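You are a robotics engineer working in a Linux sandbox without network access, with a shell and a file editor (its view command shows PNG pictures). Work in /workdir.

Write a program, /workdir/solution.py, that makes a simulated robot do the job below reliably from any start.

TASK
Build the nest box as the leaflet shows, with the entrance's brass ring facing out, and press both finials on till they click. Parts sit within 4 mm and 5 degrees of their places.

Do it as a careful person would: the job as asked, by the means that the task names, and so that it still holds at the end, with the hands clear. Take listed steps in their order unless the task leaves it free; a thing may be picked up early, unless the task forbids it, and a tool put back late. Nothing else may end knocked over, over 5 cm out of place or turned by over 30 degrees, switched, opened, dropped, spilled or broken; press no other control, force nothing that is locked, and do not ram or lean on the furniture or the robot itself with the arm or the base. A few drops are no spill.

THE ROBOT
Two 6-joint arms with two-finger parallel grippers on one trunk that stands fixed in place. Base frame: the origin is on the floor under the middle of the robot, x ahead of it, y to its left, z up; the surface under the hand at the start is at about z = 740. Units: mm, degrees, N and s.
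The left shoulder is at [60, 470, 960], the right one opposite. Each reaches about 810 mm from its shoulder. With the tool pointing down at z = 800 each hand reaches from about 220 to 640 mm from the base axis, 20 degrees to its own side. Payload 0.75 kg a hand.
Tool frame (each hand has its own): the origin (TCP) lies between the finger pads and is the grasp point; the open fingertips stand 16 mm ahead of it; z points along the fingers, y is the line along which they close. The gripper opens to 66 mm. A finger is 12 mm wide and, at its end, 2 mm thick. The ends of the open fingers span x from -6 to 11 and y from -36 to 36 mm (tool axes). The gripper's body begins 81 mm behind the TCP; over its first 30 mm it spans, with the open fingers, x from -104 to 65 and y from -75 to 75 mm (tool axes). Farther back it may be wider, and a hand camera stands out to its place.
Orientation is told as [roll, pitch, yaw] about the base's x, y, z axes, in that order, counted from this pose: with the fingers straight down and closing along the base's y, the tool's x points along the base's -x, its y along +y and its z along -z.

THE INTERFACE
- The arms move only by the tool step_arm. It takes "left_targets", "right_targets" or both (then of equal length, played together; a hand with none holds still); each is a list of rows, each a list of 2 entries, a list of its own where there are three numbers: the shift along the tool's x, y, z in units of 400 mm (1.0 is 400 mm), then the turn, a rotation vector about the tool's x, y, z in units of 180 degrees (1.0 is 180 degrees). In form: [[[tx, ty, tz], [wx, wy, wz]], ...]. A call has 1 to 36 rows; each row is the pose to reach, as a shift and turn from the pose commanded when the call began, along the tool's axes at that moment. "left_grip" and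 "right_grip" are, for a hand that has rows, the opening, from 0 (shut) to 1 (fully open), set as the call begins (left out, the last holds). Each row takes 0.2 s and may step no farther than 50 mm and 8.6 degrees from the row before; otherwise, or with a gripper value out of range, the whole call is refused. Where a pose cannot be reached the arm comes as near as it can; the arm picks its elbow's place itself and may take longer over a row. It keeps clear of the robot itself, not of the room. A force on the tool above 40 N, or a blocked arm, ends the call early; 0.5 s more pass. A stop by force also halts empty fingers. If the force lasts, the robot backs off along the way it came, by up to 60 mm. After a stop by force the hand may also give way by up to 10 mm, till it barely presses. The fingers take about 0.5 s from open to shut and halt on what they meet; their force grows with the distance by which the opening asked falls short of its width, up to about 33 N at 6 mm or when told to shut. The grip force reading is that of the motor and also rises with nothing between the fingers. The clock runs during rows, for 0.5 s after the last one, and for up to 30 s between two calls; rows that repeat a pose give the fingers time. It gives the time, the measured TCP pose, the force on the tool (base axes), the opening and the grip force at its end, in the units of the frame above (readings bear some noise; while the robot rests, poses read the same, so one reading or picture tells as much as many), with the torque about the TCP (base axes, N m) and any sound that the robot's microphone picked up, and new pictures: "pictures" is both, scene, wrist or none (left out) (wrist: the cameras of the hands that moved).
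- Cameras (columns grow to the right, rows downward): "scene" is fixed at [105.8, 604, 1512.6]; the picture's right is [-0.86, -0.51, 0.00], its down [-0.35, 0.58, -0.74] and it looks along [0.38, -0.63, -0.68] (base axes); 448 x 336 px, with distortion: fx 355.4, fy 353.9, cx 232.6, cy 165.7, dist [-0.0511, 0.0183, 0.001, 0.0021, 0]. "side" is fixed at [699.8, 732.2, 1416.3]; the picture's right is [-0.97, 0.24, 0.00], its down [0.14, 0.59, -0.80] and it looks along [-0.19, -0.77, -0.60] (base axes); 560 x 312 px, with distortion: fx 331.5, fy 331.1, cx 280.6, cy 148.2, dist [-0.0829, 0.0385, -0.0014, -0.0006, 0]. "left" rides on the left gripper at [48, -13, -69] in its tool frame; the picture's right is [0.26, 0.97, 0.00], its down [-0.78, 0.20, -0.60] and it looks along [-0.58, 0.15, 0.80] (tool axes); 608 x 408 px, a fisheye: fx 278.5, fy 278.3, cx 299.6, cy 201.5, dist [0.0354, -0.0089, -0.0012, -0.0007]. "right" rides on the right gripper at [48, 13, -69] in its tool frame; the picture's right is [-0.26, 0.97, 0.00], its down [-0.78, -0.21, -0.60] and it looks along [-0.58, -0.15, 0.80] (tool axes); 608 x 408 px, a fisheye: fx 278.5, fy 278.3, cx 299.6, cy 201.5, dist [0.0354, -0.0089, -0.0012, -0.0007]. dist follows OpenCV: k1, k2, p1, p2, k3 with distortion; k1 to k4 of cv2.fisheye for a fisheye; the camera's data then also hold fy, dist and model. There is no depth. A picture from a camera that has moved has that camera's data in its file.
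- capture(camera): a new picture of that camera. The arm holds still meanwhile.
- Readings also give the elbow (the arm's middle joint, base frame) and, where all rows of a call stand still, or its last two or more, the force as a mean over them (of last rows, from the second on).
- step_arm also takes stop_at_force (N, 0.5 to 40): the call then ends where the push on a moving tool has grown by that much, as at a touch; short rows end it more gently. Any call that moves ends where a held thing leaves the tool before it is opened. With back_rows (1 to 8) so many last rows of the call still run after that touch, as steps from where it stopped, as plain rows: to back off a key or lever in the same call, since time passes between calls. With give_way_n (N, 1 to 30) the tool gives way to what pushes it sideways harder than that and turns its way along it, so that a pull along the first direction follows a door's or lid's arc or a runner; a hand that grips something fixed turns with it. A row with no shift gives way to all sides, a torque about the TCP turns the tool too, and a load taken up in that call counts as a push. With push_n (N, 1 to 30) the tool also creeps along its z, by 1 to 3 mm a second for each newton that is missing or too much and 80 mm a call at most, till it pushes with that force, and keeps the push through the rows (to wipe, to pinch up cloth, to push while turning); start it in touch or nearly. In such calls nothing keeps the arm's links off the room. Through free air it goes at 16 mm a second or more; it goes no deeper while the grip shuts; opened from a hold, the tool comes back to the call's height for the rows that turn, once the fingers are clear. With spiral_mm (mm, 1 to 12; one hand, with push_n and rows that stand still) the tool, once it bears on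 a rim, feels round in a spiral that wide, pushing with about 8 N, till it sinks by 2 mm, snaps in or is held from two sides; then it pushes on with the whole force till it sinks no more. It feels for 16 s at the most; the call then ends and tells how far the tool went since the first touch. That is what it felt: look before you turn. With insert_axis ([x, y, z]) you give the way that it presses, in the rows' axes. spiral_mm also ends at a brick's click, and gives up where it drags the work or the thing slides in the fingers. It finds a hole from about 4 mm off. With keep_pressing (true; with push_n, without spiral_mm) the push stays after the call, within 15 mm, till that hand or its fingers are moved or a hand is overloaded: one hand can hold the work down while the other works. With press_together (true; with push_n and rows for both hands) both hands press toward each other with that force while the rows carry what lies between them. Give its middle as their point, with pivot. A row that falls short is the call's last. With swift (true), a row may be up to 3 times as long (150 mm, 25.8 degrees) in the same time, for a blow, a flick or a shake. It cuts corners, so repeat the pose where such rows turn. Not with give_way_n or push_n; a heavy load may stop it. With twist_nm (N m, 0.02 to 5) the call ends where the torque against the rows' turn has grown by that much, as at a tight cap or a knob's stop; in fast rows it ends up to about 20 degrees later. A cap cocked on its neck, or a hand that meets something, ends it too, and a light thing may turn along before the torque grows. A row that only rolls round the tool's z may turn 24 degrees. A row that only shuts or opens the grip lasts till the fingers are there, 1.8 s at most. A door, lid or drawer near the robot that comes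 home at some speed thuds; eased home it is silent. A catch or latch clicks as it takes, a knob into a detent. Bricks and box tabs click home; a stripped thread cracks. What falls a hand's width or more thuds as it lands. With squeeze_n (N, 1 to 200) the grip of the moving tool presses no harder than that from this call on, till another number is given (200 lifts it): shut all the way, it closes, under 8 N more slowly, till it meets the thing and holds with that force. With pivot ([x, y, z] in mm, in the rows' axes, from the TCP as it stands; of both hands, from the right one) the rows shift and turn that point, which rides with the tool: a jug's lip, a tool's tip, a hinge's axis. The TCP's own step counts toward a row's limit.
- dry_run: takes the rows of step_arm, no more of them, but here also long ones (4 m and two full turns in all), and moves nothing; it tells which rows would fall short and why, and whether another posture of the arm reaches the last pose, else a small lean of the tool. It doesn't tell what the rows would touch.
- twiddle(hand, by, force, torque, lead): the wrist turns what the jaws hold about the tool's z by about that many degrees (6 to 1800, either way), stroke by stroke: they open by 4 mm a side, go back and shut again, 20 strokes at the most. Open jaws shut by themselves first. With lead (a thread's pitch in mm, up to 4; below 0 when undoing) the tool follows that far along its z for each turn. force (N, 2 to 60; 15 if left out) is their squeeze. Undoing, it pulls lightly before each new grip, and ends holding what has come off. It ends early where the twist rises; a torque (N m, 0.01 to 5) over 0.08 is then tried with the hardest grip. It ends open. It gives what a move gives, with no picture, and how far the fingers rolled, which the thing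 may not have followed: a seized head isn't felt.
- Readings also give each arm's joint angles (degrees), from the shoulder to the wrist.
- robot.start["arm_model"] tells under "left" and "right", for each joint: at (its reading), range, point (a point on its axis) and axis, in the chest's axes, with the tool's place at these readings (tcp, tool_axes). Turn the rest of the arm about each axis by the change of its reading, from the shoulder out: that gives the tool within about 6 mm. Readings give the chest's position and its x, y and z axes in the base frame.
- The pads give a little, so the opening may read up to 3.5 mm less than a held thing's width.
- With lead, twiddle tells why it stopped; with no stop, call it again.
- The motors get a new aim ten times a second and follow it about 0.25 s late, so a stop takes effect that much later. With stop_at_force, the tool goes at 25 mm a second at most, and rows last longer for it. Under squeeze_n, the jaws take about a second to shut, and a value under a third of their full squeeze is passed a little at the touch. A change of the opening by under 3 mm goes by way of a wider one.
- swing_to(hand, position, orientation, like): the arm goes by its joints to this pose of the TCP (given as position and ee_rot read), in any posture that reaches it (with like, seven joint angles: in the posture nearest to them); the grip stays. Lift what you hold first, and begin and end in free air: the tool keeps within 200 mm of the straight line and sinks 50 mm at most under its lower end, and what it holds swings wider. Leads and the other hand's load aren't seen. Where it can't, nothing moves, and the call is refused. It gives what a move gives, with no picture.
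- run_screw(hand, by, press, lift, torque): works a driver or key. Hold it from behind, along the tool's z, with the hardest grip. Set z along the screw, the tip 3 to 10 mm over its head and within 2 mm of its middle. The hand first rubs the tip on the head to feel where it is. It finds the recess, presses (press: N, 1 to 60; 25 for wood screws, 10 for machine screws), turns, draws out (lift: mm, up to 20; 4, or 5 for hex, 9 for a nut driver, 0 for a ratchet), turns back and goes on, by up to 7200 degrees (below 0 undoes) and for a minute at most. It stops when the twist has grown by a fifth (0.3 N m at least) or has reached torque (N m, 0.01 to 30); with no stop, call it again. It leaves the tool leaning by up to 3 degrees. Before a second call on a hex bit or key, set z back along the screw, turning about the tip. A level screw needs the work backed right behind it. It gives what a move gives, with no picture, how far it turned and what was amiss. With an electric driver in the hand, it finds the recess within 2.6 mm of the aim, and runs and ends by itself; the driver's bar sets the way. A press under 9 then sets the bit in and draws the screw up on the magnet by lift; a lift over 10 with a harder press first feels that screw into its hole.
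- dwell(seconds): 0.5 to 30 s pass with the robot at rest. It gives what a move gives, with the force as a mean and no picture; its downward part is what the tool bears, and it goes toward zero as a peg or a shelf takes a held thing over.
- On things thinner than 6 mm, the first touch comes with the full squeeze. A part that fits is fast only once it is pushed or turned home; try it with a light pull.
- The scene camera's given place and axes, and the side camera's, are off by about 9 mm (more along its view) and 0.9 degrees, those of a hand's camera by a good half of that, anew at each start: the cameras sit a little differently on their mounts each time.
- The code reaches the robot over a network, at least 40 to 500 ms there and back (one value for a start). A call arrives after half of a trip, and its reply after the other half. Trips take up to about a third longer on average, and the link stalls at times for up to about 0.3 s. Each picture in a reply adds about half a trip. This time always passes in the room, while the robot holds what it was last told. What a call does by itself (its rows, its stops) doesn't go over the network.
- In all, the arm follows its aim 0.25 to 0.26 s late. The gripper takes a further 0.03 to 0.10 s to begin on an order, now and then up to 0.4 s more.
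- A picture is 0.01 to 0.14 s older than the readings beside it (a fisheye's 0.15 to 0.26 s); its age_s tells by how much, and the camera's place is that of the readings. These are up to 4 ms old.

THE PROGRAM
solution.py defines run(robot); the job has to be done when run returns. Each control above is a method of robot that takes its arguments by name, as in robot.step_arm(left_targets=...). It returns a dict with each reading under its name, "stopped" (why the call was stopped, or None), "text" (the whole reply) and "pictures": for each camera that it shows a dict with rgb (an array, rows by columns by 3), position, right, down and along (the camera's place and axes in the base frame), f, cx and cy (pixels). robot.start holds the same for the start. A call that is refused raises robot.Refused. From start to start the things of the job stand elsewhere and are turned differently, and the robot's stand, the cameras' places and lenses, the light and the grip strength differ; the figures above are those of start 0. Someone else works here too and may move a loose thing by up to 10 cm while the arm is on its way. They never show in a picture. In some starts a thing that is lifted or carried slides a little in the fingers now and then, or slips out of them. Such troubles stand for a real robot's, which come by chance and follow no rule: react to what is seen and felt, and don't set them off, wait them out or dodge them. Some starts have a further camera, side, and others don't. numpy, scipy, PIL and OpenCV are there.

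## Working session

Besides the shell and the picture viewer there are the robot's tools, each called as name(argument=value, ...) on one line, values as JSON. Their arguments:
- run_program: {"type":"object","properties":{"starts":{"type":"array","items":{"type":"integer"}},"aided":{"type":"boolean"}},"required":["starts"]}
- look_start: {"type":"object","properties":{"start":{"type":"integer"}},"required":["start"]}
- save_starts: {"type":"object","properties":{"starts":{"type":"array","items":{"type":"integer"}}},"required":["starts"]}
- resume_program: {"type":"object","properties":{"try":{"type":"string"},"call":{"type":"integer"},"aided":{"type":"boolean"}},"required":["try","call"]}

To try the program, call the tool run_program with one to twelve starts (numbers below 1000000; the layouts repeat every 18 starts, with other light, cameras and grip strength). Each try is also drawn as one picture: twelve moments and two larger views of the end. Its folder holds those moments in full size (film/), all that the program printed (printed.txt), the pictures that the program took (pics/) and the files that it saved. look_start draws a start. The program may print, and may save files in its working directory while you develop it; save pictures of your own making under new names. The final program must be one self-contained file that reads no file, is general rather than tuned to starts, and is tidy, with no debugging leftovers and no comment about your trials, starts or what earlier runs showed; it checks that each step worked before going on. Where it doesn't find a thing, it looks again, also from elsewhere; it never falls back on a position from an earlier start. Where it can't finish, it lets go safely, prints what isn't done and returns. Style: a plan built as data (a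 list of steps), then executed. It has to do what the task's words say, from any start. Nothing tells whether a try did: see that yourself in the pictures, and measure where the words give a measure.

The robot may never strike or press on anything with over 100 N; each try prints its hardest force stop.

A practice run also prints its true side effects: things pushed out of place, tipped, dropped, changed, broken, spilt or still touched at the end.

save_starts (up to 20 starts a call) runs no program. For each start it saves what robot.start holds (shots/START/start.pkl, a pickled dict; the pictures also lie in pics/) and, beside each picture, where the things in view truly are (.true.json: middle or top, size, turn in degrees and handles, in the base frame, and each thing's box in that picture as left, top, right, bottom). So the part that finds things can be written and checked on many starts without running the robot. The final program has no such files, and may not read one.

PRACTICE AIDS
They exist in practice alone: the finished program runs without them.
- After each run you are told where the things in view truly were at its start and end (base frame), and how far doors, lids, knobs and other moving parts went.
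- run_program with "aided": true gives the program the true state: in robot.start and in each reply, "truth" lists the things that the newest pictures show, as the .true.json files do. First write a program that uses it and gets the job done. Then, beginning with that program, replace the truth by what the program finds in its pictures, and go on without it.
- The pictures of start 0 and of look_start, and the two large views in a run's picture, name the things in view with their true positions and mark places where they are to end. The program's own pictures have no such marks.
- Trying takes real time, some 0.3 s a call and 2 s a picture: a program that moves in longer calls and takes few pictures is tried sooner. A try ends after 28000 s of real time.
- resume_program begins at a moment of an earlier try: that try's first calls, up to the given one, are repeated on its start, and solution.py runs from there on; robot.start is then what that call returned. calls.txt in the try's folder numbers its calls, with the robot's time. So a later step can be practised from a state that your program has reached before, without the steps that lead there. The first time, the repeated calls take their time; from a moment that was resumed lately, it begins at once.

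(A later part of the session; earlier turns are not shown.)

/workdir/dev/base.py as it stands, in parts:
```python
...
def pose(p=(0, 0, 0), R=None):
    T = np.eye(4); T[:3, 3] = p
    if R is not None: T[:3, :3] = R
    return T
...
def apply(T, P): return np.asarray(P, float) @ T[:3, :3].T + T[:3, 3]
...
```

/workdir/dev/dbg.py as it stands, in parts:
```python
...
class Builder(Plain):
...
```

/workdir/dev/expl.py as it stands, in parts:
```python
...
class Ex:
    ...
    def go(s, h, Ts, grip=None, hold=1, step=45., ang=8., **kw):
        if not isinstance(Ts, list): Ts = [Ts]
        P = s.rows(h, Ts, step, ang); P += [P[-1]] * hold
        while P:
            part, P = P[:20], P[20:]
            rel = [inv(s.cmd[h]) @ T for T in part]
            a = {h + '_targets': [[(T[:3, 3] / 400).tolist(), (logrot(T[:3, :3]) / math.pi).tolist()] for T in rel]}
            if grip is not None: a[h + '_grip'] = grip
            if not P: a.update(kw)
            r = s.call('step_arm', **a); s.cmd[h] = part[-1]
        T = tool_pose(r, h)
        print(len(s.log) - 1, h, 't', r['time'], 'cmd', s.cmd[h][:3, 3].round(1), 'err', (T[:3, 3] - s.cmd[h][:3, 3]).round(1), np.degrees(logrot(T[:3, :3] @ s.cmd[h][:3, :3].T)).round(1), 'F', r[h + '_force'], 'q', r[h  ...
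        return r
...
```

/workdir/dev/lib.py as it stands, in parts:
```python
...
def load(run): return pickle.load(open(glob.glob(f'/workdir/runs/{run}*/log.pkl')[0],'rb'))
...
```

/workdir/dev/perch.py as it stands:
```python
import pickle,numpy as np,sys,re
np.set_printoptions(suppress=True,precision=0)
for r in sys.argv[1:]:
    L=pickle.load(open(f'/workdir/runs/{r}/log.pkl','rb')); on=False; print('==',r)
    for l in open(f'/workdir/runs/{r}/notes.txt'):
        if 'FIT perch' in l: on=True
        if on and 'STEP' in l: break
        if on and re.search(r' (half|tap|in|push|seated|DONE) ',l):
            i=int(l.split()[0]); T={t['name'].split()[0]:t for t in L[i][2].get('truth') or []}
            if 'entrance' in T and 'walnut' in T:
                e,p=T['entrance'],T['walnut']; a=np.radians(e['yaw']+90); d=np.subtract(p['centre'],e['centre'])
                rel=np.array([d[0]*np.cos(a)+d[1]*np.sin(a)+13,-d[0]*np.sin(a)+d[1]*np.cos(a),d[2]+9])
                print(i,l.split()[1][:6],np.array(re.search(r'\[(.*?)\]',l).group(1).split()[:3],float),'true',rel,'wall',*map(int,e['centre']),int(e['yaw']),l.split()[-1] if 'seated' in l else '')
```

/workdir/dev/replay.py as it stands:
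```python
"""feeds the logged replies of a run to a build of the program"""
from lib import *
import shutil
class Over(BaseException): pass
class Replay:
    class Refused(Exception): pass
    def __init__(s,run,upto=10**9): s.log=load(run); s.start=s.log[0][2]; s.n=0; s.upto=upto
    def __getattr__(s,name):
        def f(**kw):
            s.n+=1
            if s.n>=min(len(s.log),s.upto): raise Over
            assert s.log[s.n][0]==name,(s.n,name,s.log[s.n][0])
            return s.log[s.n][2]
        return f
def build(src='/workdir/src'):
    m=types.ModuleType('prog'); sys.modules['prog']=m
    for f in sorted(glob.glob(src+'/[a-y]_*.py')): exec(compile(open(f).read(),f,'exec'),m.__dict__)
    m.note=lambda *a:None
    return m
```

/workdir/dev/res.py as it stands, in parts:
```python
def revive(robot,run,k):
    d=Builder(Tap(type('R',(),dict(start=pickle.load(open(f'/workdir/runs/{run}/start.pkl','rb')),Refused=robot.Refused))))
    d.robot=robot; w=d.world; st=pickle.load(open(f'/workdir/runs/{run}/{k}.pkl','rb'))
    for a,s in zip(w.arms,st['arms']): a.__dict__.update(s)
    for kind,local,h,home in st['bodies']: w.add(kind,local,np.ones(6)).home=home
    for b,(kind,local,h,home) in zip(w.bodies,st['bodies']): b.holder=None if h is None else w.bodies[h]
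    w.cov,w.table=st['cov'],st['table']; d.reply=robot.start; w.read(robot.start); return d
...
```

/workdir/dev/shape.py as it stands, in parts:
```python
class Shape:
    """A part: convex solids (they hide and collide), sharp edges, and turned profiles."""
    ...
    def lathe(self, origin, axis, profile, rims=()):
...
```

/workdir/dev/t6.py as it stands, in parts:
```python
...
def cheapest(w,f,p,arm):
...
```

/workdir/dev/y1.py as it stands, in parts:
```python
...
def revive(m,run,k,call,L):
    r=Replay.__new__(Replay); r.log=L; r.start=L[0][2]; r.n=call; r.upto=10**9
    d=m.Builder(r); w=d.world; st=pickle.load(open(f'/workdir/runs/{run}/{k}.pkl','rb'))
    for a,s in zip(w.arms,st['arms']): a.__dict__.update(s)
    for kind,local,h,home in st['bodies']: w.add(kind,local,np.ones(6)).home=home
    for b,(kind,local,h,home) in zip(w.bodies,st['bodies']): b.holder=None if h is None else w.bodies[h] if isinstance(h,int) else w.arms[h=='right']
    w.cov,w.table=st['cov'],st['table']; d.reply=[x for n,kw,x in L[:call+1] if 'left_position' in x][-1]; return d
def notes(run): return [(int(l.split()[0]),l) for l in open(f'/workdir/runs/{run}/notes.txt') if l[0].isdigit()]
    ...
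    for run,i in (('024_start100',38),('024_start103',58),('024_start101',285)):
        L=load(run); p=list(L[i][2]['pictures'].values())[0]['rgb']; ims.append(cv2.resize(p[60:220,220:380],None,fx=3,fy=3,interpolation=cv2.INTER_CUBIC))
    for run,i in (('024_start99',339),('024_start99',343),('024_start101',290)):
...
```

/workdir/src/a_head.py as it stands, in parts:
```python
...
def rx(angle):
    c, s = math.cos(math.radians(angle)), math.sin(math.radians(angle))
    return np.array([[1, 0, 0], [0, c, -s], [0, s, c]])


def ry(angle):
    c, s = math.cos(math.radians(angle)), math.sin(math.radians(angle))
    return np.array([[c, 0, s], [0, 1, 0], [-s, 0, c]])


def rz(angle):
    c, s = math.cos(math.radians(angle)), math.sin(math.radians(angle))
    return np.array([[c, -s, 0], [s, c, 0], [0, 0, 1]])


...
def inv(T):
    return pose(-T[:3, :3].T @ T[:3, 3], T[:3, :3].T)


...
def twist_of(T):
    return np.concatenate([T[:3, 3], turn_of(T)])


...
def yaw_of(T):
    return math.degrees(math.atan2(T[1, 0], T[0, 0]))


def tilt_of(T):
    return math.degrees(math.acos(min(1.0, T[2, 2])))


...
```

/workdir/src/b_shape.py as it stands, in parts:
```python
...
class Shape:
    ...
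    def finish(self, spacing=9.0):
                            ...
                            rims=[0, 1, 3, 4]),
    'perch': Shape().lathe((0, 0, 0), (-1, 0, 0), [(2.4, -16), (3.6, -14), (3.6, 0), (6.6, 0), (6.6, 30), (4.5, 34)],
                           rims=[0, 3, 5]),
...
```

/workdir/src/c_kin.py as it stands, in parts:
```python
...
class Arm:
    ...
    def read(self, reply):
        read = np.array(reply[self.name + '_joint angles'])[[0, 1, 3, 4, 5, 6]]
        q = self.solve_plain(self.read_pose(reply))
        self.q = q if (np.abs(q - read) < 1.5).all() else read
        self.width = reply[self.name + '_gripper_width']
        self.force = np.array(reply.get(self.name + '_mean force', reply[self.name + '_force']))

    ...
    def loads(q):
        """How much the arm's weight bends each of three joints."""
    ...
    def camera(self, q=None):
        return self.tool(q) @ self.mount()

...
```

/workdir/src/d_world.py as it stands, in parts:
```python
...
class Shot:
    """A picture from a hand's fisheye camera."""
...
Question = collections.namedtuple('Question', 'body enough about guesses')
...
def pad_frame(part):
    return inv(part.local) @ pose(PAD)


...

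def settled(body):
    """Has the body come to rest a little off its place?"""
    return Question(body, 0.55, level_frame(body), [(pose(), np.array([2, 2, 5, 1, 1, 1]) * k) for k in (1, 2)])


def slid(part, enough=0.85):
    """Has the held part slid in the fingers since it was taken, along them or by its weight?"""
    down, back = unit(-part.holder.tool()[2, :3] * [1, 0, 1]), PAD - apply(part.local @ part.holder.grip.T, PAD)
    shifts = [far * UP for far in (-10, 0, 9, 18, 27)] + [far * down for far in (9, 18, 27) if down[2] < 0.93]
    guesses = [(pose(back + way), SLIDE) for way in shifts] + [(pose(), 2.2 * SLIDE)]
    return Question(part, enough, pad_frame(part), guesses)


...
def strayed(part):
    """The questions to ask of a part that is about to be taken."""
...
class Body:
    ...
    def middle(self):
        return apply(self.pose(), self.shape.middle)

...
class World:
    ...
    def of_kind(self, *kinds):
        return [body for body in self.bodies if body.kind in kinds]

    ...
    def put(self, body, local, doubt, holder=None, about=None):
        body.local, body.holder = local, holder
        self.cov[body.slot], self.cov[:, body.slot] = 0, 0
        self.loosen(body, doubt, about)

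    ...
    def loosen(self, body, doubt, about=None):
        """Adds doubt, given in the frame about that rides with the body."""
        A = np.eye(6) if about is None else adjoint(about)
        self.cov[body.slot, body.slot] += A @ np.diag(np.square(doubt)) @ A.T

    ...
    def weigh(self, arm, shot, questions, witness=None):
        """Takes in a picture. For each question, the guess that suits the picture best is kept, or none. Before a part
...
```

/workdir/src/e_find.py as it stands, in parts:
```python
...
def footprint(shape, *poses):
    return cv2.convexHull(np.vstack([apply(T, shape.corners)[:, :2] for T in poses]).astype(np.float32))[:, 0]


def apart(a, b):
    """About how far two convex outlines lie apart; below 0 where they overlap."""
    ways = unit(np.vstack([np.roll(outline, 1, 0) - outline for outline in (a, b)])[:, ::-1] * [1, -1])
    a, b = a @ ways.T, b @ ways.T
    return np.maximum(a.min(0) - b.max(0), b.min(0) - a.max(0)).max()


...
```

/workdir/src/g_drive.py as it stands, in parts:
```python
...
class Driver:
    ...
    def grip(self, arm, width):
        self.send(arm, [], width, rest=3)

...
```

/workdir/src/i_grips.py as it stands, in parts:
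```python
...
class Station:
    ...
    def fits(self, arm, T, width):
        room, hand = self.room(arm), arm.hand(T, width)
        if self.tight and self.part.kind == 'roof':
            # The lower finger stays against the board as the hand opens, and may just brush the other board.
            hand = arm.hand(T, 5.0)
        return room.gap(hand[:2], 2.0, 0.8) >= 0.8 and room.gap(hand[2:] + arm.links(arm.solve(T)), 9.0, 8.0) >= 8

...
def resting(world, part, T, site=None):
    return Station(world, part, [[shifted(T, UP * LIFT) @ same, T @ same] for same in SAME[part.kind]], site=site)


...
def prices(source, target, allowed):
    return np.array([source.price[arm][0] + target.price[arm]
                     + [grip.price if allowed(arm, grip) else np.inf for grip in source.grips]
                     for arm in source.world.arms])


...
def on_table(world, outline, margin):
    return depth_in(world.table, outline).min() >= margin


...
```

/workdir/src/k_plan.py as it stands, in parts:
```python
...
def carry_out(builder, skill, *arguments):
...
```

View /workdir/v/m1.jpg

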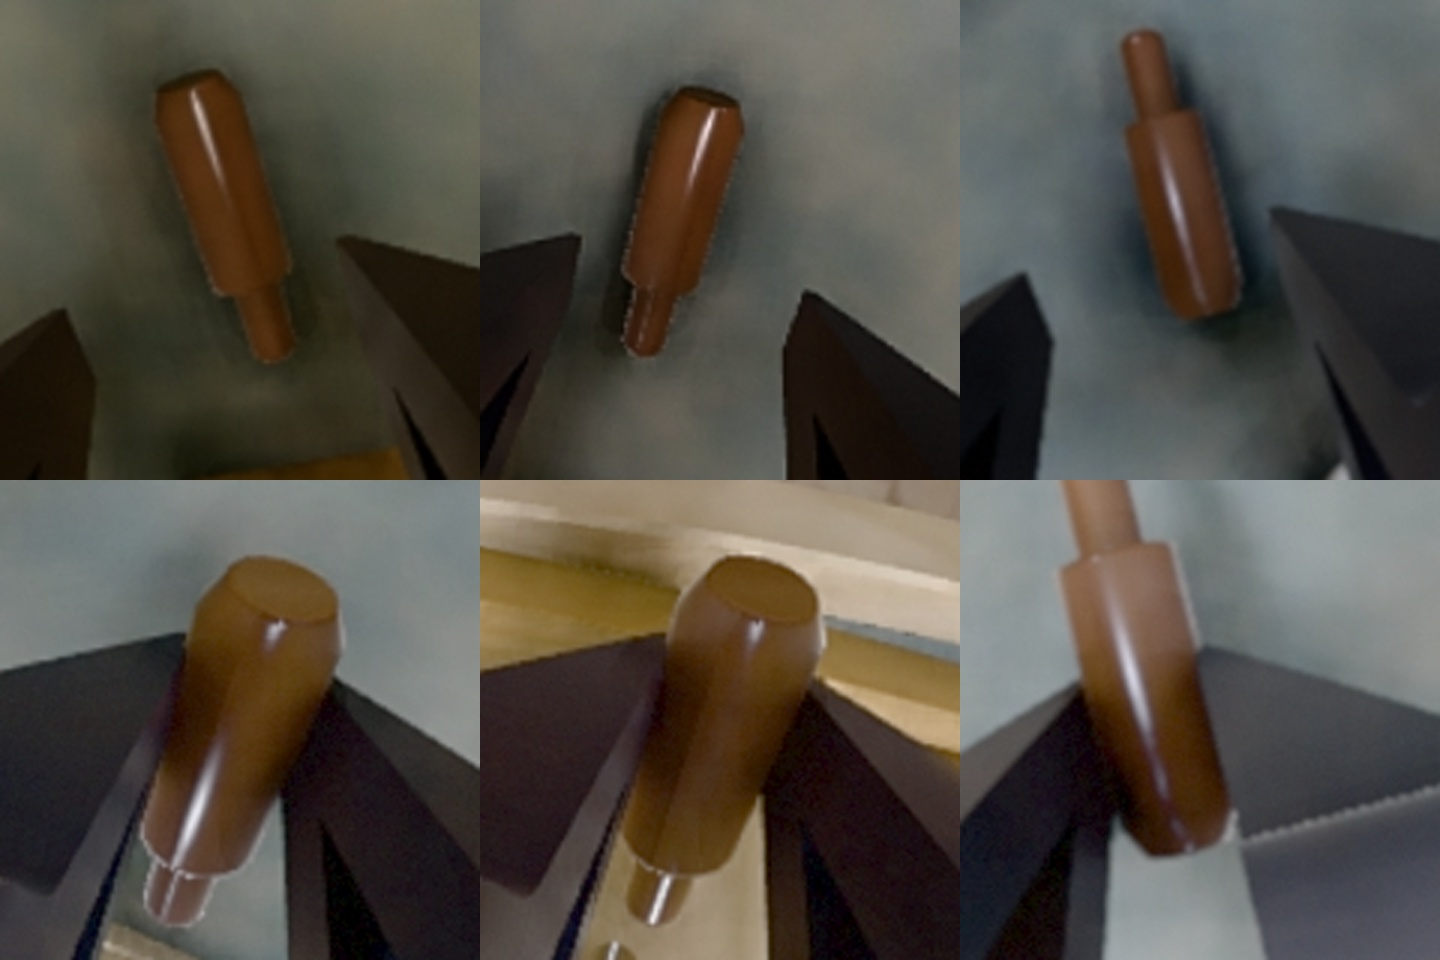

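```bash
cd /workdir/dev && cat > y2.py <<'E'
from y1 import *
m=build('/workdir/bak/src23'); cases=[]
for run in ['024_start%d'%s for s in (100,101,102,103,104,105,106,107,90,99)]:
    L=load(run); N=notes(run); c0=[i for i,l in N if 'STEP 9' in l][0]; c1=[i for i,l in N if i>c0 and '  width' in l][0]; c2=[i for i,l in N if i>c0 and '  tap' in l][0]
    hov=[i for i,l in N if c0<i<c2 and '  hover' in l][-1]
    d=revive(m,run,'k9',c0,L); d.robot.upto=c1+1
    try: m.carry_out(d,m.Builder.fit,m.PERCH_PLACE)
    except Over: pass
    d.robot=None; cases.append((run,d,L[c1+1:hov+1]))
pickle.dump(cases,open('/tmp/perch_cases.pkl','wb'))
E
python y2.py && cat > y3.py <<'E'
from y1 import *
m=build('/workdir/bak/src23'); raw=open('/tmp/perch_cases.pkl','rb').read()
def trial(name,profile,rims,scale=1,first=None):
    S=m.Shape().lathe((0,0,0),(-1,0,0),profile,rims=rims).finish(); out=[]
    for run,d,L in pickle.loads(raw):
        w=d.world; arm=[a for a in w.arms if a.held][0]; part=arm.held; part.shape=S; fits=[]
        if first: w.put(part,part.local,first,arm,m.pad_frame(part))
        for n,kw,x in L:
            if n=='step_arm': w.read(x); continue
            a=w.arms[kw['camera']=='right']; w.loosen(part,m.SLIP*scale*(1 if a is arm else .4),m.pad_frame(part))
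            w.weigh(a,m.Shot(x['pictures'][a.name]),[m.slid(part)]); fits.append(part.fit)
        T={t['name'].split()[0]:t for t in x['truth']}; e,p=T['entrance'],T['walnut']
        ax=part.pose()[:3,0]; E=w.of_kind('entrance')[0]; h=m.twist_of(part.local@arm.grip.T)
        yaw=np.degrees(np.arctan2(ax[1],ax[0]))-m.yaw_of(E.pose())-90-(p['yaw']-e['yaw'])
        out.append([np.degrees(np.arcsin(ax[2]))-(p['tilt']-90),yaw,h[2],h[4],np.mean(fits)*10,*(m.apply(part.pose(),[-9,0,0])-E.middle()-np.subtract(p['centre'],e['centre']))])
    o=np.array(out); print(name,'\n pitch err',o[:,0],'\n yaw err',o[:,1],'\n held p',o[:,3],'z %.1f fit %.2f'%(o[:,2].mean(),o[:,4].mean()),'pos',o[:,5:].mean(0),o[:,5:].std(0),flush=True)
P=lambda r,R=6.6,c=30:[(2.4,-16),(3.6,-14),(3.6,0),(R,0),(R,c),(r,34)]
for a in sys.argv[1:]: eval('trial(%r,%s)'%(a,a))
E
python y3.py "P(4.5),[0,3,5]" "P(5.0),[0,3,5]" "P(5.3,6.6,31),[0,3,5]" > /tmp/a & python y3.py "P(5.0,6.5,31),[0,3,5]" "P(5.0,6.5,31),[0,3,5],np.array([1,1,1,.2,.2,.2]),[1.2,.3,1.2,1,1,.7]"; wait; cat /tmp/a
```

```text
Traceback (most recent call last):
  File "/workdir/dev/y3.py", line 18, in <module>
    for a in sys.argv[1:]: eval('trial(%r,%s)'%(a,a))
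                           ~~~~^^^^^^^^^^^^^^^^^^^^^^
  File "<string>", line 1, in <module>
  File "/workdir/dev/y3.py", line 11, in trial
    w.weigh(a,m.Shot(x['pictures'][a.name]),[m.slid(part)]); fits.append(part.fit)
    ~~~~~~~^^^^^^^^^^^^^^^^^^^^^^^^^^^^^^^^^^^^^^^^^^^^^^^^
  File "/workdir/bak/src23/d_world.py", line 466, in weigh
    second = witness(other)
TypeError: 'NoneType' object is not callable
Traceback (most recent call last):
  File "/workdir/dev/y3.py", line 18, in <module>
    for a in sys.argv[1:]: eval('trial(%r,%s)'%(a,a))
                           ~~~~^^^^^^^^^^^^^^^^^^^^^^
  File "<string>", line 1, in <module>
  File "/workdir/dev/y3.py", line 11, in trial
    w.weigh(a,m.Shot(x['pictures'][a.name]),[m.slid(part)]); fits.append(part.fit)
    ~~~~~~~^^^^^^^^^^^^^^^^^^^^^^^^^^^^^^^^^^^^^^^^^^^^^^^^
  File "/workdir/bak/src23/d_world.py", line 466, in weigh
    second = witness(other)
TypeError: 'NoneType' object is not callable
```

```bash
cd /workdir/dev && sed -i 's/\[m.slid(part)\]);/[m.slid(part)] if a is arm else []);/' y3.py && (python y3.py "P(4.5),[0,3,5]" "P(5.0),[0,3,5]" "P(5.3,6.6,31),[0,3,5]" > /tmp/a & python y3.py "P(5.0,6.5,31),[0,3,5]" "P(5.0,6.5,31),[0,3,5],np.array([1,1,1,.2,.2,.2]),[1.2,.3,1.2,1,1,.7]"; wait; cat /tmp/a)
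```

```text
P(5.0,6.5,31),[0,3,5] 
 pitch err [-0.6  2.  -0.6 -1.7  0.4 -1.1 -1.2  1.3  0.4 -1.6] 
 yaw err [-0.7  0.8 -0.5 -0.4 -0.   0.3 -1.3  0.4 -0.6  1.7] 
 held p [0.8 0.3 0.3 2.4 0.2 0.8 1.  1.3 0.7 1.9] z -1.2 fit 8.42 pos [-0.1 -0.3 -0.2] [0.6 0.5 0.3]
P(5.0,6.5,31),[0,3,5],np.array([1,1,1,.2,.2,.2]),[1.2,.3,1.2,1,1,.7] 
 pitch err [ 0.6  1.8 -0.1 -0.6  0.4 -0.6 -1.2  1.2  0.4 -1.8] 
 yaw err [-0.6  0.8 -0.4 -0.5 -0.1  0.3 -0.8  0.3 -0.4  1.9] 
 held p [-0.4  0.1 -0.2  1.4  0.1  0.3  1.   1.2  0.6  2. ] z -1.1 fit 8.48 pos [-0.  -0.3 -0.2] [0.6 0.5 0.3]
P(4.5),[0,3,5] 
 pitch err [-0.3  1.7 -2.1 -1.1 -0.2 -1.2 -1.5  1.1  0.1 -4.1] 
 yaw err [-0.2  0.4 -0.1 -0.3 -0.1  0.3 -0.5 -0.2 -0.9  2. ] 
 held p [0.4 0.  1.8 1.8 0.7 0.9 1.3 1.1 0.4 4.4] z -1.5 fit 8.57 pos [-0.2 -0.3  0. ] [0.6 0.5 0.5]
P(5.0),[0,3,5] 
 pitch err [-1.   2.  -0.8 -1.   0.4 -0.7 -1.1  1.2  0.5 -1.6] 
 yaw err [-0.7  0.7 -0.3 -0.5 -0.   0.3 -1.2  0.4 -0.7  1.7] 
 held p [1.2 0.3 0.5 1.8 0.1 0.4 0.9 1.2 0.7 1.9] z -1.0 fit 8.60 pos [ 0.  -0.3 -0.3] [0.5 0.6 0.3]
P(5.3,6.6,31),[0,3,5] 
 pitch err [ 0.7  2.5  0.4 -0.5  2.3 -1.  -0.4  1.5  0.6 -0.5] 
 yaw err [-0.6  1.  -0.7 -0.4  1.   0.2 -1.6  0.4 -0.3  1.5] 
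 held p [-0.6  0.8 -0.7  1.3 -1.8  0.7  0.1  1.5  0.8  0.8] z -0.6 fit 8.32 pos [ 0.3 -0.3 -0.6] [0.6 0.6 0.3]
```

```bash
cd /workdir && for d in runs/01[6-9]* runs/02*; do [ -f $d/notes.txt ] && awk -v d=$(basename $d) '/left the fingers/{f=1} /STEP/{f=0} /RELOCATED/{if(!f)print d,$0}' $d/notes.txt; done | tr -s ' ' | cut -c1-100 | head -24; cd dev; cat > y4.py <<'E'
from y1 import *
m=build(sys.argv[1]); rnd=np.random.default_rng(0); import collections; tot=collections.Counter(); bad=[]
for run in ['024_start%d'%s for s in (100,101,102,103,104,105,106,107,90,99)]:
    L=[('start',{},pickle.load(open(f'/workdir/runs/{run}/start.pkl','rb')))]
    for k,kinds in (('k0',m.LOOSE),('k9',['perch']),('k10',['gable']),('k14',['ridge']),('k15',['finial'])):
        d=revive(m,run,k,0,L); w=d.world
        for part in w.of_kind(*kinds):
            if k=='k0' and np.hypot(*(part.middle()[:2]-[400,40]))>170: continue
            T0=part.local.copy(); others=[m.footprint(b.shape,b.pose()) for b in w.bodies if b is not part]; n=0
            for _ in range(300):
                a=rnd.uniform(0,360); c=m.apply(T0,part.shape.middle)
                T=m.pose(c+m.rz(a)@[rnd.uniform(40,100),0,0],m.rz(rnd.uniform(-15,15)))@m.pose(-c)@T0; o=m.footprint(part.shape,T)
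                gap=min(m.apart(o,x) for x in others)
                if not m.on_table(w,o,5) or gap<10: continue
                part.local=T; s=m.resting(w,part,T); mv=m.cheapest(s,s,m.anyhow); key=(k=='k0',part.kind); tot[key]+=1
                if mv is None: bad.append((key,run,k,w.bodies.index(part),T,gap,np.isfinite(m.prices(s,s,m.anyhow)).sum()))
                n+=1
                if n==6: break
            part.local=T0
for key in tot: print(key,tot[key],[(round(float(b[5])),int(b[6])) for b in bad if b[0]==key])
pickle.dump(bad,open('/tmp/bad.pkl','wb'))
E
time python y4.py /workdir/src
```

```text
018_start49 74 RELOCATED floor [496.7 -11.4 740. ] [411.7 -20.5 740. ] 1.0
019_start66 28 RELOCATED finial [329. 68.9 740. ] [285.4 97.5 740. ] 0.68
020_start73 474 RELOCATED finial [ 430.2 -357.9 740. ] [ 466.2 -405.6 740. ] 0.94
020_start79 60 RELOCATED finial [382.5 85.1 740. ] [325.5 25.6 740. ] 0.9
020_start79 83 RELOCATED perch [274.8 -9.8 746.6] [293.3 -6.8 746.6] 0.91
023_start110 52 RELOCATED floor [557.6 54.7 740. ] [559.2 54.3 740. ] 1.0 [ 0. -0. 1.]
023_start110 499 RELOCATED finial [ 420. -165.6 740. ] [ 490.5 -204.6 740. ] 0.94 [-0. 0. 1.]
023_start90 597 RELOCATED finial [ 488.2 -163.8 740. ] [ 490.9 -162.4 740. ] 0.48 [0. 0. 1.]
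023_start90 602 RELOCATED finial [ 490.9 -162.4 740. ] [ 490. -161.7 740. ] 0.52 [ 0. -0. 1.]
023_start90 607 RELOCATED finial [ 490. -161.7 740. ] [ 490.4 -162. 740. ] 0.61 [ 0. -0. 1.]
023_start90 612 RELOCATED finial [ 490.4 -162. 740. ] [ 490.9 -168.7 740. ] 0.63 [-0. -0. 1.]
023_start90 617 RELOCATED finial [ 490.9 -168.7 740. ] [ 490.8 -165.6 740. ] 0.62 [-0. 0. 1.]
023_start94 420 RELOCATED gable [ 632.9 -170.1 740. ] [ 471.8 -399.8 740. ] 0.94 [0. 0. 1.]
023_start94 623 RELOCATED finial [ 478.1 -288.6 740. ] [ 478.3 -288.7 740. ] 0.58 [-0. -0. 1.]
023_start94 628 RELOCATED finial [ 478.3 -288.7 740. ] [ 478.4 -288.3 740. ] 0.49 [0. 0. 1.]
023_start94 633 RELOCATED finial [ 478.4 -288.3 740. ] [ 478.4 -288.6 740. ] 0.56 [ 0. -0. 1.]
023_start94 638 RELOCATED finial [ 478.4 -288.6 740. ] [ 478. -287.9 740. ] 0.49 [0. 0. 1.]
023_start94 643 RELOCATED finial [ 478. -287.9 740. ] [ 478.2 -289.1 740. ] 0.47 [0. 0. 1.]
023_start99 530 RELOCATED floor [387.8 -14. 740. ] [387.7 -10. 740. ] 0.42 [0. 0. 1.]
023_start99 571 RELOCATED floor [386.2 -9.4 740. ] [420.2 -11.2 740. ] 0.95 [ 0. -0. 1.]
024_start101 282 RELOCATED perch [ 369.9 -151.6 746.6] [ 381.8 -208.6 746.6] 0.99 [-0. 0. 1.]
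024_start95 112 RELOCATED perch [348.4 138.9 746.6] [321.1 231.1 746.6] 0.93 [ 0. -0. 1.]Traceback (most recent call last):
  File "/workdir/dev/y4.py", line 6, in <module>
    d=revive(m,run,k,0,L); w=d.world
  File "/workdir/dev/y1.py", line 6, in revive
    d=m.Builder(r); w=d.world; st=pickle.load(open(f'/workdir/runs/{run}/{k}.pkl','rb'))
                                              ~~~~^^^^^^^^^^^^^^^^^^^^^^^^^^^^^^^^^^^^^
FileNotFoundError: [Errno 2] No such file or directory: '/workdir/runs/024_start107/k15.pkl'

real	0m5.340s
user	0m4.731s
sys	0m0.457s
```

```bash
cd /workdir/dev; sed -i "s|        d=revive(m,run,k,0,L); w=d.world|        if not os.path.exists(f'/workdir/runs/{run}/{k}.pkl'): continue\n        d=revive(m,run,k,0,L); w=d.world|; s/import collections;/import collections,os;/; s/n==6/n==15/" y4.py; time python y4.py /workdir/src; cat ../src/f_paths.py | sed -n 1,100p
```

```text
(True, 'perch') 150 [(11, 110), (10, 101), (14, 93), (27, 121), (24, 116), (26, 107), (31, 118), (30, 118), (29, 129), (15, 101), (16, 120), (20, 116), (20, 116), (14, 141), (11, 118), (11, 91)]
(False, 'perch') 150 [(36, 128), (13, 94), (21, 118), (47, 110), (36, 129), (17, 104), (37, 89), (13, 155), (46, 97), (40, 136), (47, 107)]
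(False, 'gable') 300 [(25, 2)]
(False, 'ridge') 150 [(90, 103), (32, 125), (148, 0), (159, 0), (16, 101)]
(False, 'finial') 270 [(36, 3606), (33, 3986), (37, 3961), (22, 4234), (31, 3889), (14, 3969), (35, 4000), (39, 4146), (38, 4103), (59, 3592), (47, 4036), (15, 0), (47, 3705), (56, 3533), (36, 3543), (43, 3893)]
(True, 'finial') 90 [(24, 3879), (40, 2960), (21, 3038)]
(True, 'gable') 15 []
(True, 'ridge') 15 []
# ---------------------------------------------------------------- free paths

BEAM = Shape().box((-200, -650, 700), (175, 650, 830), edges=False).finish(40)


def gap_between(a, A, b, B, within):
    if norm(apply(A, a.middle) - apply(B, b.middle)) > a.radius + b.radius + within:
        return within
    T = inv(B) @ A
    corners = apply(T, a.corners)
    if (corners.min(0) > b.high + within).any() or (corners.max(0) < b.low - within).any():
        return within
    return min(b.gap(apply(T, a.skin), within), a.gap(apply(inv(T), b.skin), within))


class Room:
    """What one arm has to keep clear of. others lists the other arm's postures; load is what rides with the tool."""

    def __init__(self, world, arm, ignore=(), others=None, planned=()):
        self.arm = arm
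        bodies = [body for body in world.bodies if body not in ignore]
        self.things = [(body.shape, body.pose(), 0.0) for body in bodies if body.carrier() is not arm]
        self.things += [(BEAM, np.eye(4), 10.0), *planned]
        self.load = [(body.shape, inv(arm.tool()) @ body.pose()) for body in bodies if body.carrier() is arm]
        self.margin = 28.0 if self.load else 18.0
        other = world.other(arm)
        for q in [other.q] if others is None else others:
            self.things += [(shape, T, 20.0) for shape, T in other.bulk(q, other.width)]
            if others and other.held:
                self.things.append((other.held.shape, other.tool(q) @ other.held.local, 20.0))
        self.middles = np.array([apply(T, shape.middle) for shape, T, _ in self.things])
        self.radii = np.array([shape.radius + extra for shape, _, extra in self.things])

    def gap(self, movers, within=30.0, enough=-1e9):
        for shape, T in movers:
            within = min(within, (shape.corners @ T[2, :3]).min() + T[2, 3] - TABLE)
            for i in np.nonzero(norm(self.middles - apply(T, shape.middle)) < self.radii + shape.radius + within)[0]:
                thing, place, extra = self.things[i]
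                within = min(within, gap_between(shape, T, thing, place, max(0.0, within + extra)) - extra)
                if within < enough:
                    return within
        return within

    def gap_at(self, q, width, within=30.0, enough=-1e9):
        T = self.arm.tool(q)
        movers = [(shape, T @ local) for shape, local in self.load] + self.arm.bulk(q, width)
        return self.gap(movers, within, enough)

    def passable(self, a, b, width, ends):
        """Whether the straight way in joint space is free; less room is asked for near the tight ends."""
        length, gone = max(1.0, travel_length(b - a)), 0.0
        while gone < length:
            q = a + (b - a) * gone / length
            needed = min([self.margin] + [gap - 3 + 0.12 * travel_length(q - end) for end, gap in ends])
            gap = self.gap_at(q, width, 60.0, needed)
            if gap < needed or self.arm.outreach(q) < min(90.0, self.arm.outreach(a) - 1):
                return False
            gone += max(8.0, gap - needed + 8)
        return True

    def tighten(self, way, width, ends):
        """Draws the way's corners in, as far as it stays free."""
        for share, i in itertools.product((1, 0.5, 0.5, 0.3), range(1, len(way) - 1)):
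            q = way[i] + share * ((way[i - 1] + way[i + 1]) / 2 - way[i])
            if self.passable(way[i - 1], q, width, ends) and self.passable(q, way[i + 1], width, ends):
                way[i] = q
        return way

    def route(self, start, goal, width):
        """Joint angles to pass through on a free way to goal."""
        way = self.search(start, goal, width)
        if not way:
            self.margin *= 0.6
            way = self.search(start, goal, width)
        if not way:
            raise Trouble('no free way for the %s arm' % self.arm.name)
        return way

    def search(self, start, goal, width):
        """Grows branches from both ends, the first of them straight up, till two can be joined."""
        arm, random = self.arm, np.random.default_rng(0)
        ends = [(q, self.gap_at(q, width)) for q in (start, goal)]
        trees = [[[start]], [[goal]]]
        if self.passable(start, goal, width, ends):
            return [goal]
        for attempt in range(260):
            mine, theirs = trees[attempt % 2], trees[1 - attempt % 2]
            branch = mine[0 if attempt < 8 else random.integers(len(mine))]
            if attempt < 8:
                q = arm.solve(shifted(arm.tool(branch[-1]), UP * (50 + 45 * (attempt // 2))))
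            else:
                q = branch[-1] + random.uniform(0, 0.7) * (theirs[0][0] - branch[-1]) * random.integers(2)
                q = np.clip(q + random.normal([0, -12, 0, 0, 0, 0], [8, 12, 12, 12, 15, 12]), LOWEST, HIGHEST)
            if q is None or not self.passable(branch[-1], q, width, ends):
                continue
            mine.append(branch + [q])
            for other in sorted(theirs, key=lambda way: travel_length(np.diff([q] + way[::-1], axis=0)).sum())[:3]:
                if self.passable(q, other[-1], width, ends):
                    way = mine[-1] + other[::-1]
                    way = way[::-1] if attempt % 2 else way
real	0m15.224s
user	0m13.990s
sys	0m1.203s
```

```bash
cd /workdir && python - <<'E'
import re
def sub(f,a,b,n=1):
    s=open(f).read(); assert s.count(a)==n,(f,a,s.count(a)); open(f,'w').write(s.replace(a,b))
sub('src/b_shape.py','(6.6, 30), (4.5, 34)]','(6.6, 30), (5.1, 34)]')
sub('src/d_world.py','''def settled(body):''','''def propped(body, eye):
    """Does the body that seems from eye to lie flat rest with one end on something?"""
    along = body.pose()[:3, np.argmax(body.shape.high - body.shape.low)]
    frame = pose(body.middle(), rz(math.degrees(math.atan2(along[1], along[0]))))
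    ray = apply(inv(frame), eye)
    guesses = [(pose(ray / ray[2] * body.shape.radius * abs(math.radians(lean)), ry(lean) @ rx(roll)),
                np.array([7, 3, 3, 7, 3, 3])) for lean in (8, -8, 18, -18) for roll in (0, 20, -20)]
    return Question(body, 0.68, inv(body.pose()) @ frame, guesses)


def settled(body):''')
E
cat > dev/y5.py <<'E'
from y1 import *
m=build(); old=build('/workdir/bak/src23'); run='024_start107'; L=load(run)
old.propped=m.propped
for stop in (430,437,450):
    d=revive(old,run,'k14',413,L); d.robot.upto=stop+1
    try: old.carry_out(d,old.Builder.fit,old.RIDGE_PLACE)
    except Over: pass
    w=d.world; part=w.of_kind('ridge')[0]; n,kw,x=L[stop]; a=w.arms[kw['camera']=='right']
    print(stop,part.fit,part.middle(),old.tilt_of(part.pose()))
    w.weigh(a,old.Shot(x['pictures'][a.name]),[m.propped(part,a.camera()[:3,3])])
    print('  ->',part.fit,part.middle(),old.tilt_of(part.pose()),old.yaw_of(part.pose()))
    for n,kw,x in L[stop+1:stop+9]:
        if n=='step_arm': w.read(x); continue
        a=w.arms[kw['camera']=='right']; w.weigh(a,old.Shot(x['pictures'][a.name]),old.strayed(part)); print('  ..',part.fit,part.middle(),old.tilt_of(part.pose()))
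E
cd dev && time python y5.py
```

```text
430 0.450936329588015 [ 551.6 -214.6  751. ] 0.0
  -> 0.9515539305301645 [ 549.6 -237.4  768. ] 10.33225260948199 91.47736342592064
  .. 0.9192698122249815 [ 549.6 -237.4  767.6] 10.626092096382889
  .. 0.9640883977900552 [ 549.5 -237.3  767.7] 10.640860524440146
437 0.4272727272727273 [ 551.  -214.2  751. ] 0.0
  -> 0.9638637943015982 [ 549.5 -237.2  768. ] 10.52573674471822 91.37199894405224
  .. 0.9401574803149606 [ 549.6 -237.5  767.2] 10.144845513081505
  .. 0.9629111266620015 [ 549.6 -237.5  767.3] 10.14832315177555
450 0.40606060606060607 [ 550.8 -213.7  751. ] 0.0
  -> 0.9625085207907296 [ 549.4 -237.3  767.9] 10.46462855156136 91.38130039005623
  .. 0.916436130505423 [ 549.5 -237.3  767.5] 10.658652940638659
  .. 0.9645340751043114 [ 549.4 -237.3  767.6] 10.677114154213141
real	0m22.655s
user	0m22.825s
sys	0m0.320s
```

```bash
cd /workdir && sed -i 's/(half|tap|in|push|seated|DONE)/(hover|half|tap|in|push|seated|DONE)/; s/np.array(re.search(r.\\\[(.\*?)\\\].,l).group(1).split()\[:3\],float)/re.search(r"[\\[(](.*?)[\\])]",l).group(1).split()[:3]/' dev/perch.py && python dev/perch.py 024_start104 024_start99 024_start101 024_start100 024_start102 024_start103 024_start105 024_start106| grep "==\| half \| hover \| tap " | tr -s ' ' | sed "s/'//g; s/,//g; s/\. / /g; s/\.\]/]/; s/wall //" | awk '/hover/{h=$0;next} /half/{k=$0;next} /tap/{print h" | "(k?k:$0);k="";next} {print}'
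```

```text
== 024_start104
309 hover [1.53 -5.41] true [-21 1 -2] 318 50 827 -95  | 310 half [-13.6 -0.1 1.3] true [-15 -0 0] 320 50 828 -95 
324 hover [0.52 -3.45] true [-18 -1 -1] 321 51 827 -95  | 325 tap [-9.9 -1.1 0.6] true [-9 -1 -1] 322 50 828 -95 
338 hover [0.43 -5.11] true [-18 1 -1] 325 52 827 -96  | 339 half [-14 0.1 3.9] true [-16 -0 2] 330 52 828 -96 
353 hover [0.91 -5.12] true [-20 -1 0] 353 44 827 -94  | 354 half [-13.5 3.5 1.1] true [-16 1 0] 357 45 828 -94 
369 hover [0.99 -4.66] true [-15 0 -1] 367 43 827 -94  | 370 tap [-8.2 1.1 0.4] true [-5 -0 -2] 368 43 828 -94 
384 hover [0.45 -4.03] true [-17 -0 0] 385 35 827 -92  | 385 tap [-8.1 1.1 0.1] true [-7 -1 -2] 386 37 828 -92 
400 hover [0.99 -4.35] true [-19 -1 0] 390 38 827 -92  | 401 tap [-8.6 0.4 0.1] true [-8 -1 -2] 391 38 828 -92 
414 hover [0.86 -5.37] true [-19 -2 1] 406 32 827 -91  | 415 tap [-7.2 -0.6 0.4] true [-8 -0 -1] 408 31 828 -91 
== 024_start99
347 hover [1.38 -5.07] true [-20 -1 -1] 328 -9 827 -95  | 348 tap [-9 0.1 -0.2] true [-9 0 -3] 329 -8 828 -95 
360 hover [0.48 -5.05] true [-19 -0 -2] 345 -6 827 -96  | 361 tap [-9.8 -2.3 0.5] true [-13 1 -3] 350 -9 828 -95 
374 hover [0.57 -4.13] true [-20 0 -1] 351 -10 827 -95  | 375 half [-13.1 -1.3 -0.8] true [-16 -1 -4] 354 -10 828 -95 
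387 hover [1.06 -5.25] true [-18 3 -1] 360 -10 827 -95  | 388 half [-12.7 -1.5 -0.1] true [-17 1 -1] 366 -11 828 -95 
402 hover [0.21 -4.67] true [-18 2 0] 370 -9 827 -96  | 403 half [-12.3 -0.8 0.1] true [-16 2 -2] 376 -10 828 -96 
417 hover [0.27 -5.13] true [-19 1 1] 382 -8 827 -97  | 418 tap [-8.5 0.1 0] true [-9 0 -1.] 384 -8 828 -97 
== 024_start101
300 hover [1.8 -4.09] true [-20 1 -1] 312 51 827 -94  | 301 half [-13.3 1.2 2.5] true [-16 0 2] 315 51 828 -95 
316 hover [0.94 -4.44] true [-18 -0 -1] 327 49 827 -94  | 317 tap [-8.6 -2.3 0.6] true [-8 -0 -1] 328 47 828 -94 
332 hover [1.33 -4.77] true [-21 -1 -1] 328 49 827 -94  | 333 half [-13.5 1.8 -1.6] true [-17 -0 -3] 331 50 828 -94 
348 hover [1.29 -3.58] true [-18 -1 2] 335 47 827 -94  | 349 tap [-7.6 -0.2 -0.4] true [-8 -0 0] 336 47 827 -94 
== 024_start100
298 hover [0.65 -4.63] true [-21 2 -1] 313 45 827 -94  | 299 tap [-7.5 0.3 -0.2] true [-8 -1 0] 313 46 827 -95 
== 024_start102
285 hover [0.51 -5.02] true [-21 1 -1] 307 55 827 -94  | 286 tap [-7.8 -1 -0.1] true [-8 1 -1] 307 54 827 -94 
== 024_start103
339 hover [1.54 -5.46] true [-21 1 0] 324 29 827 -96  | 340 tap [-7.2 0.3 -0.1] true [-7 -0 -1] 324 30 828 -96 
== 024_start105
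286 hover [0.47 -3.84] true [-19 0 -1] 312 58 827 -93  | 287 tap [-7.6 -0.8 -0.2] true [-8 -0 -1] 313 58 828 -94 
== 024_start106
321 hover [0.45 -3.26] true [-18 0 -1] 306 33 827 -95  | 322 half [-13.6 0 -1.1] true [-17 -1 -2] 310 33 828 -95 
```

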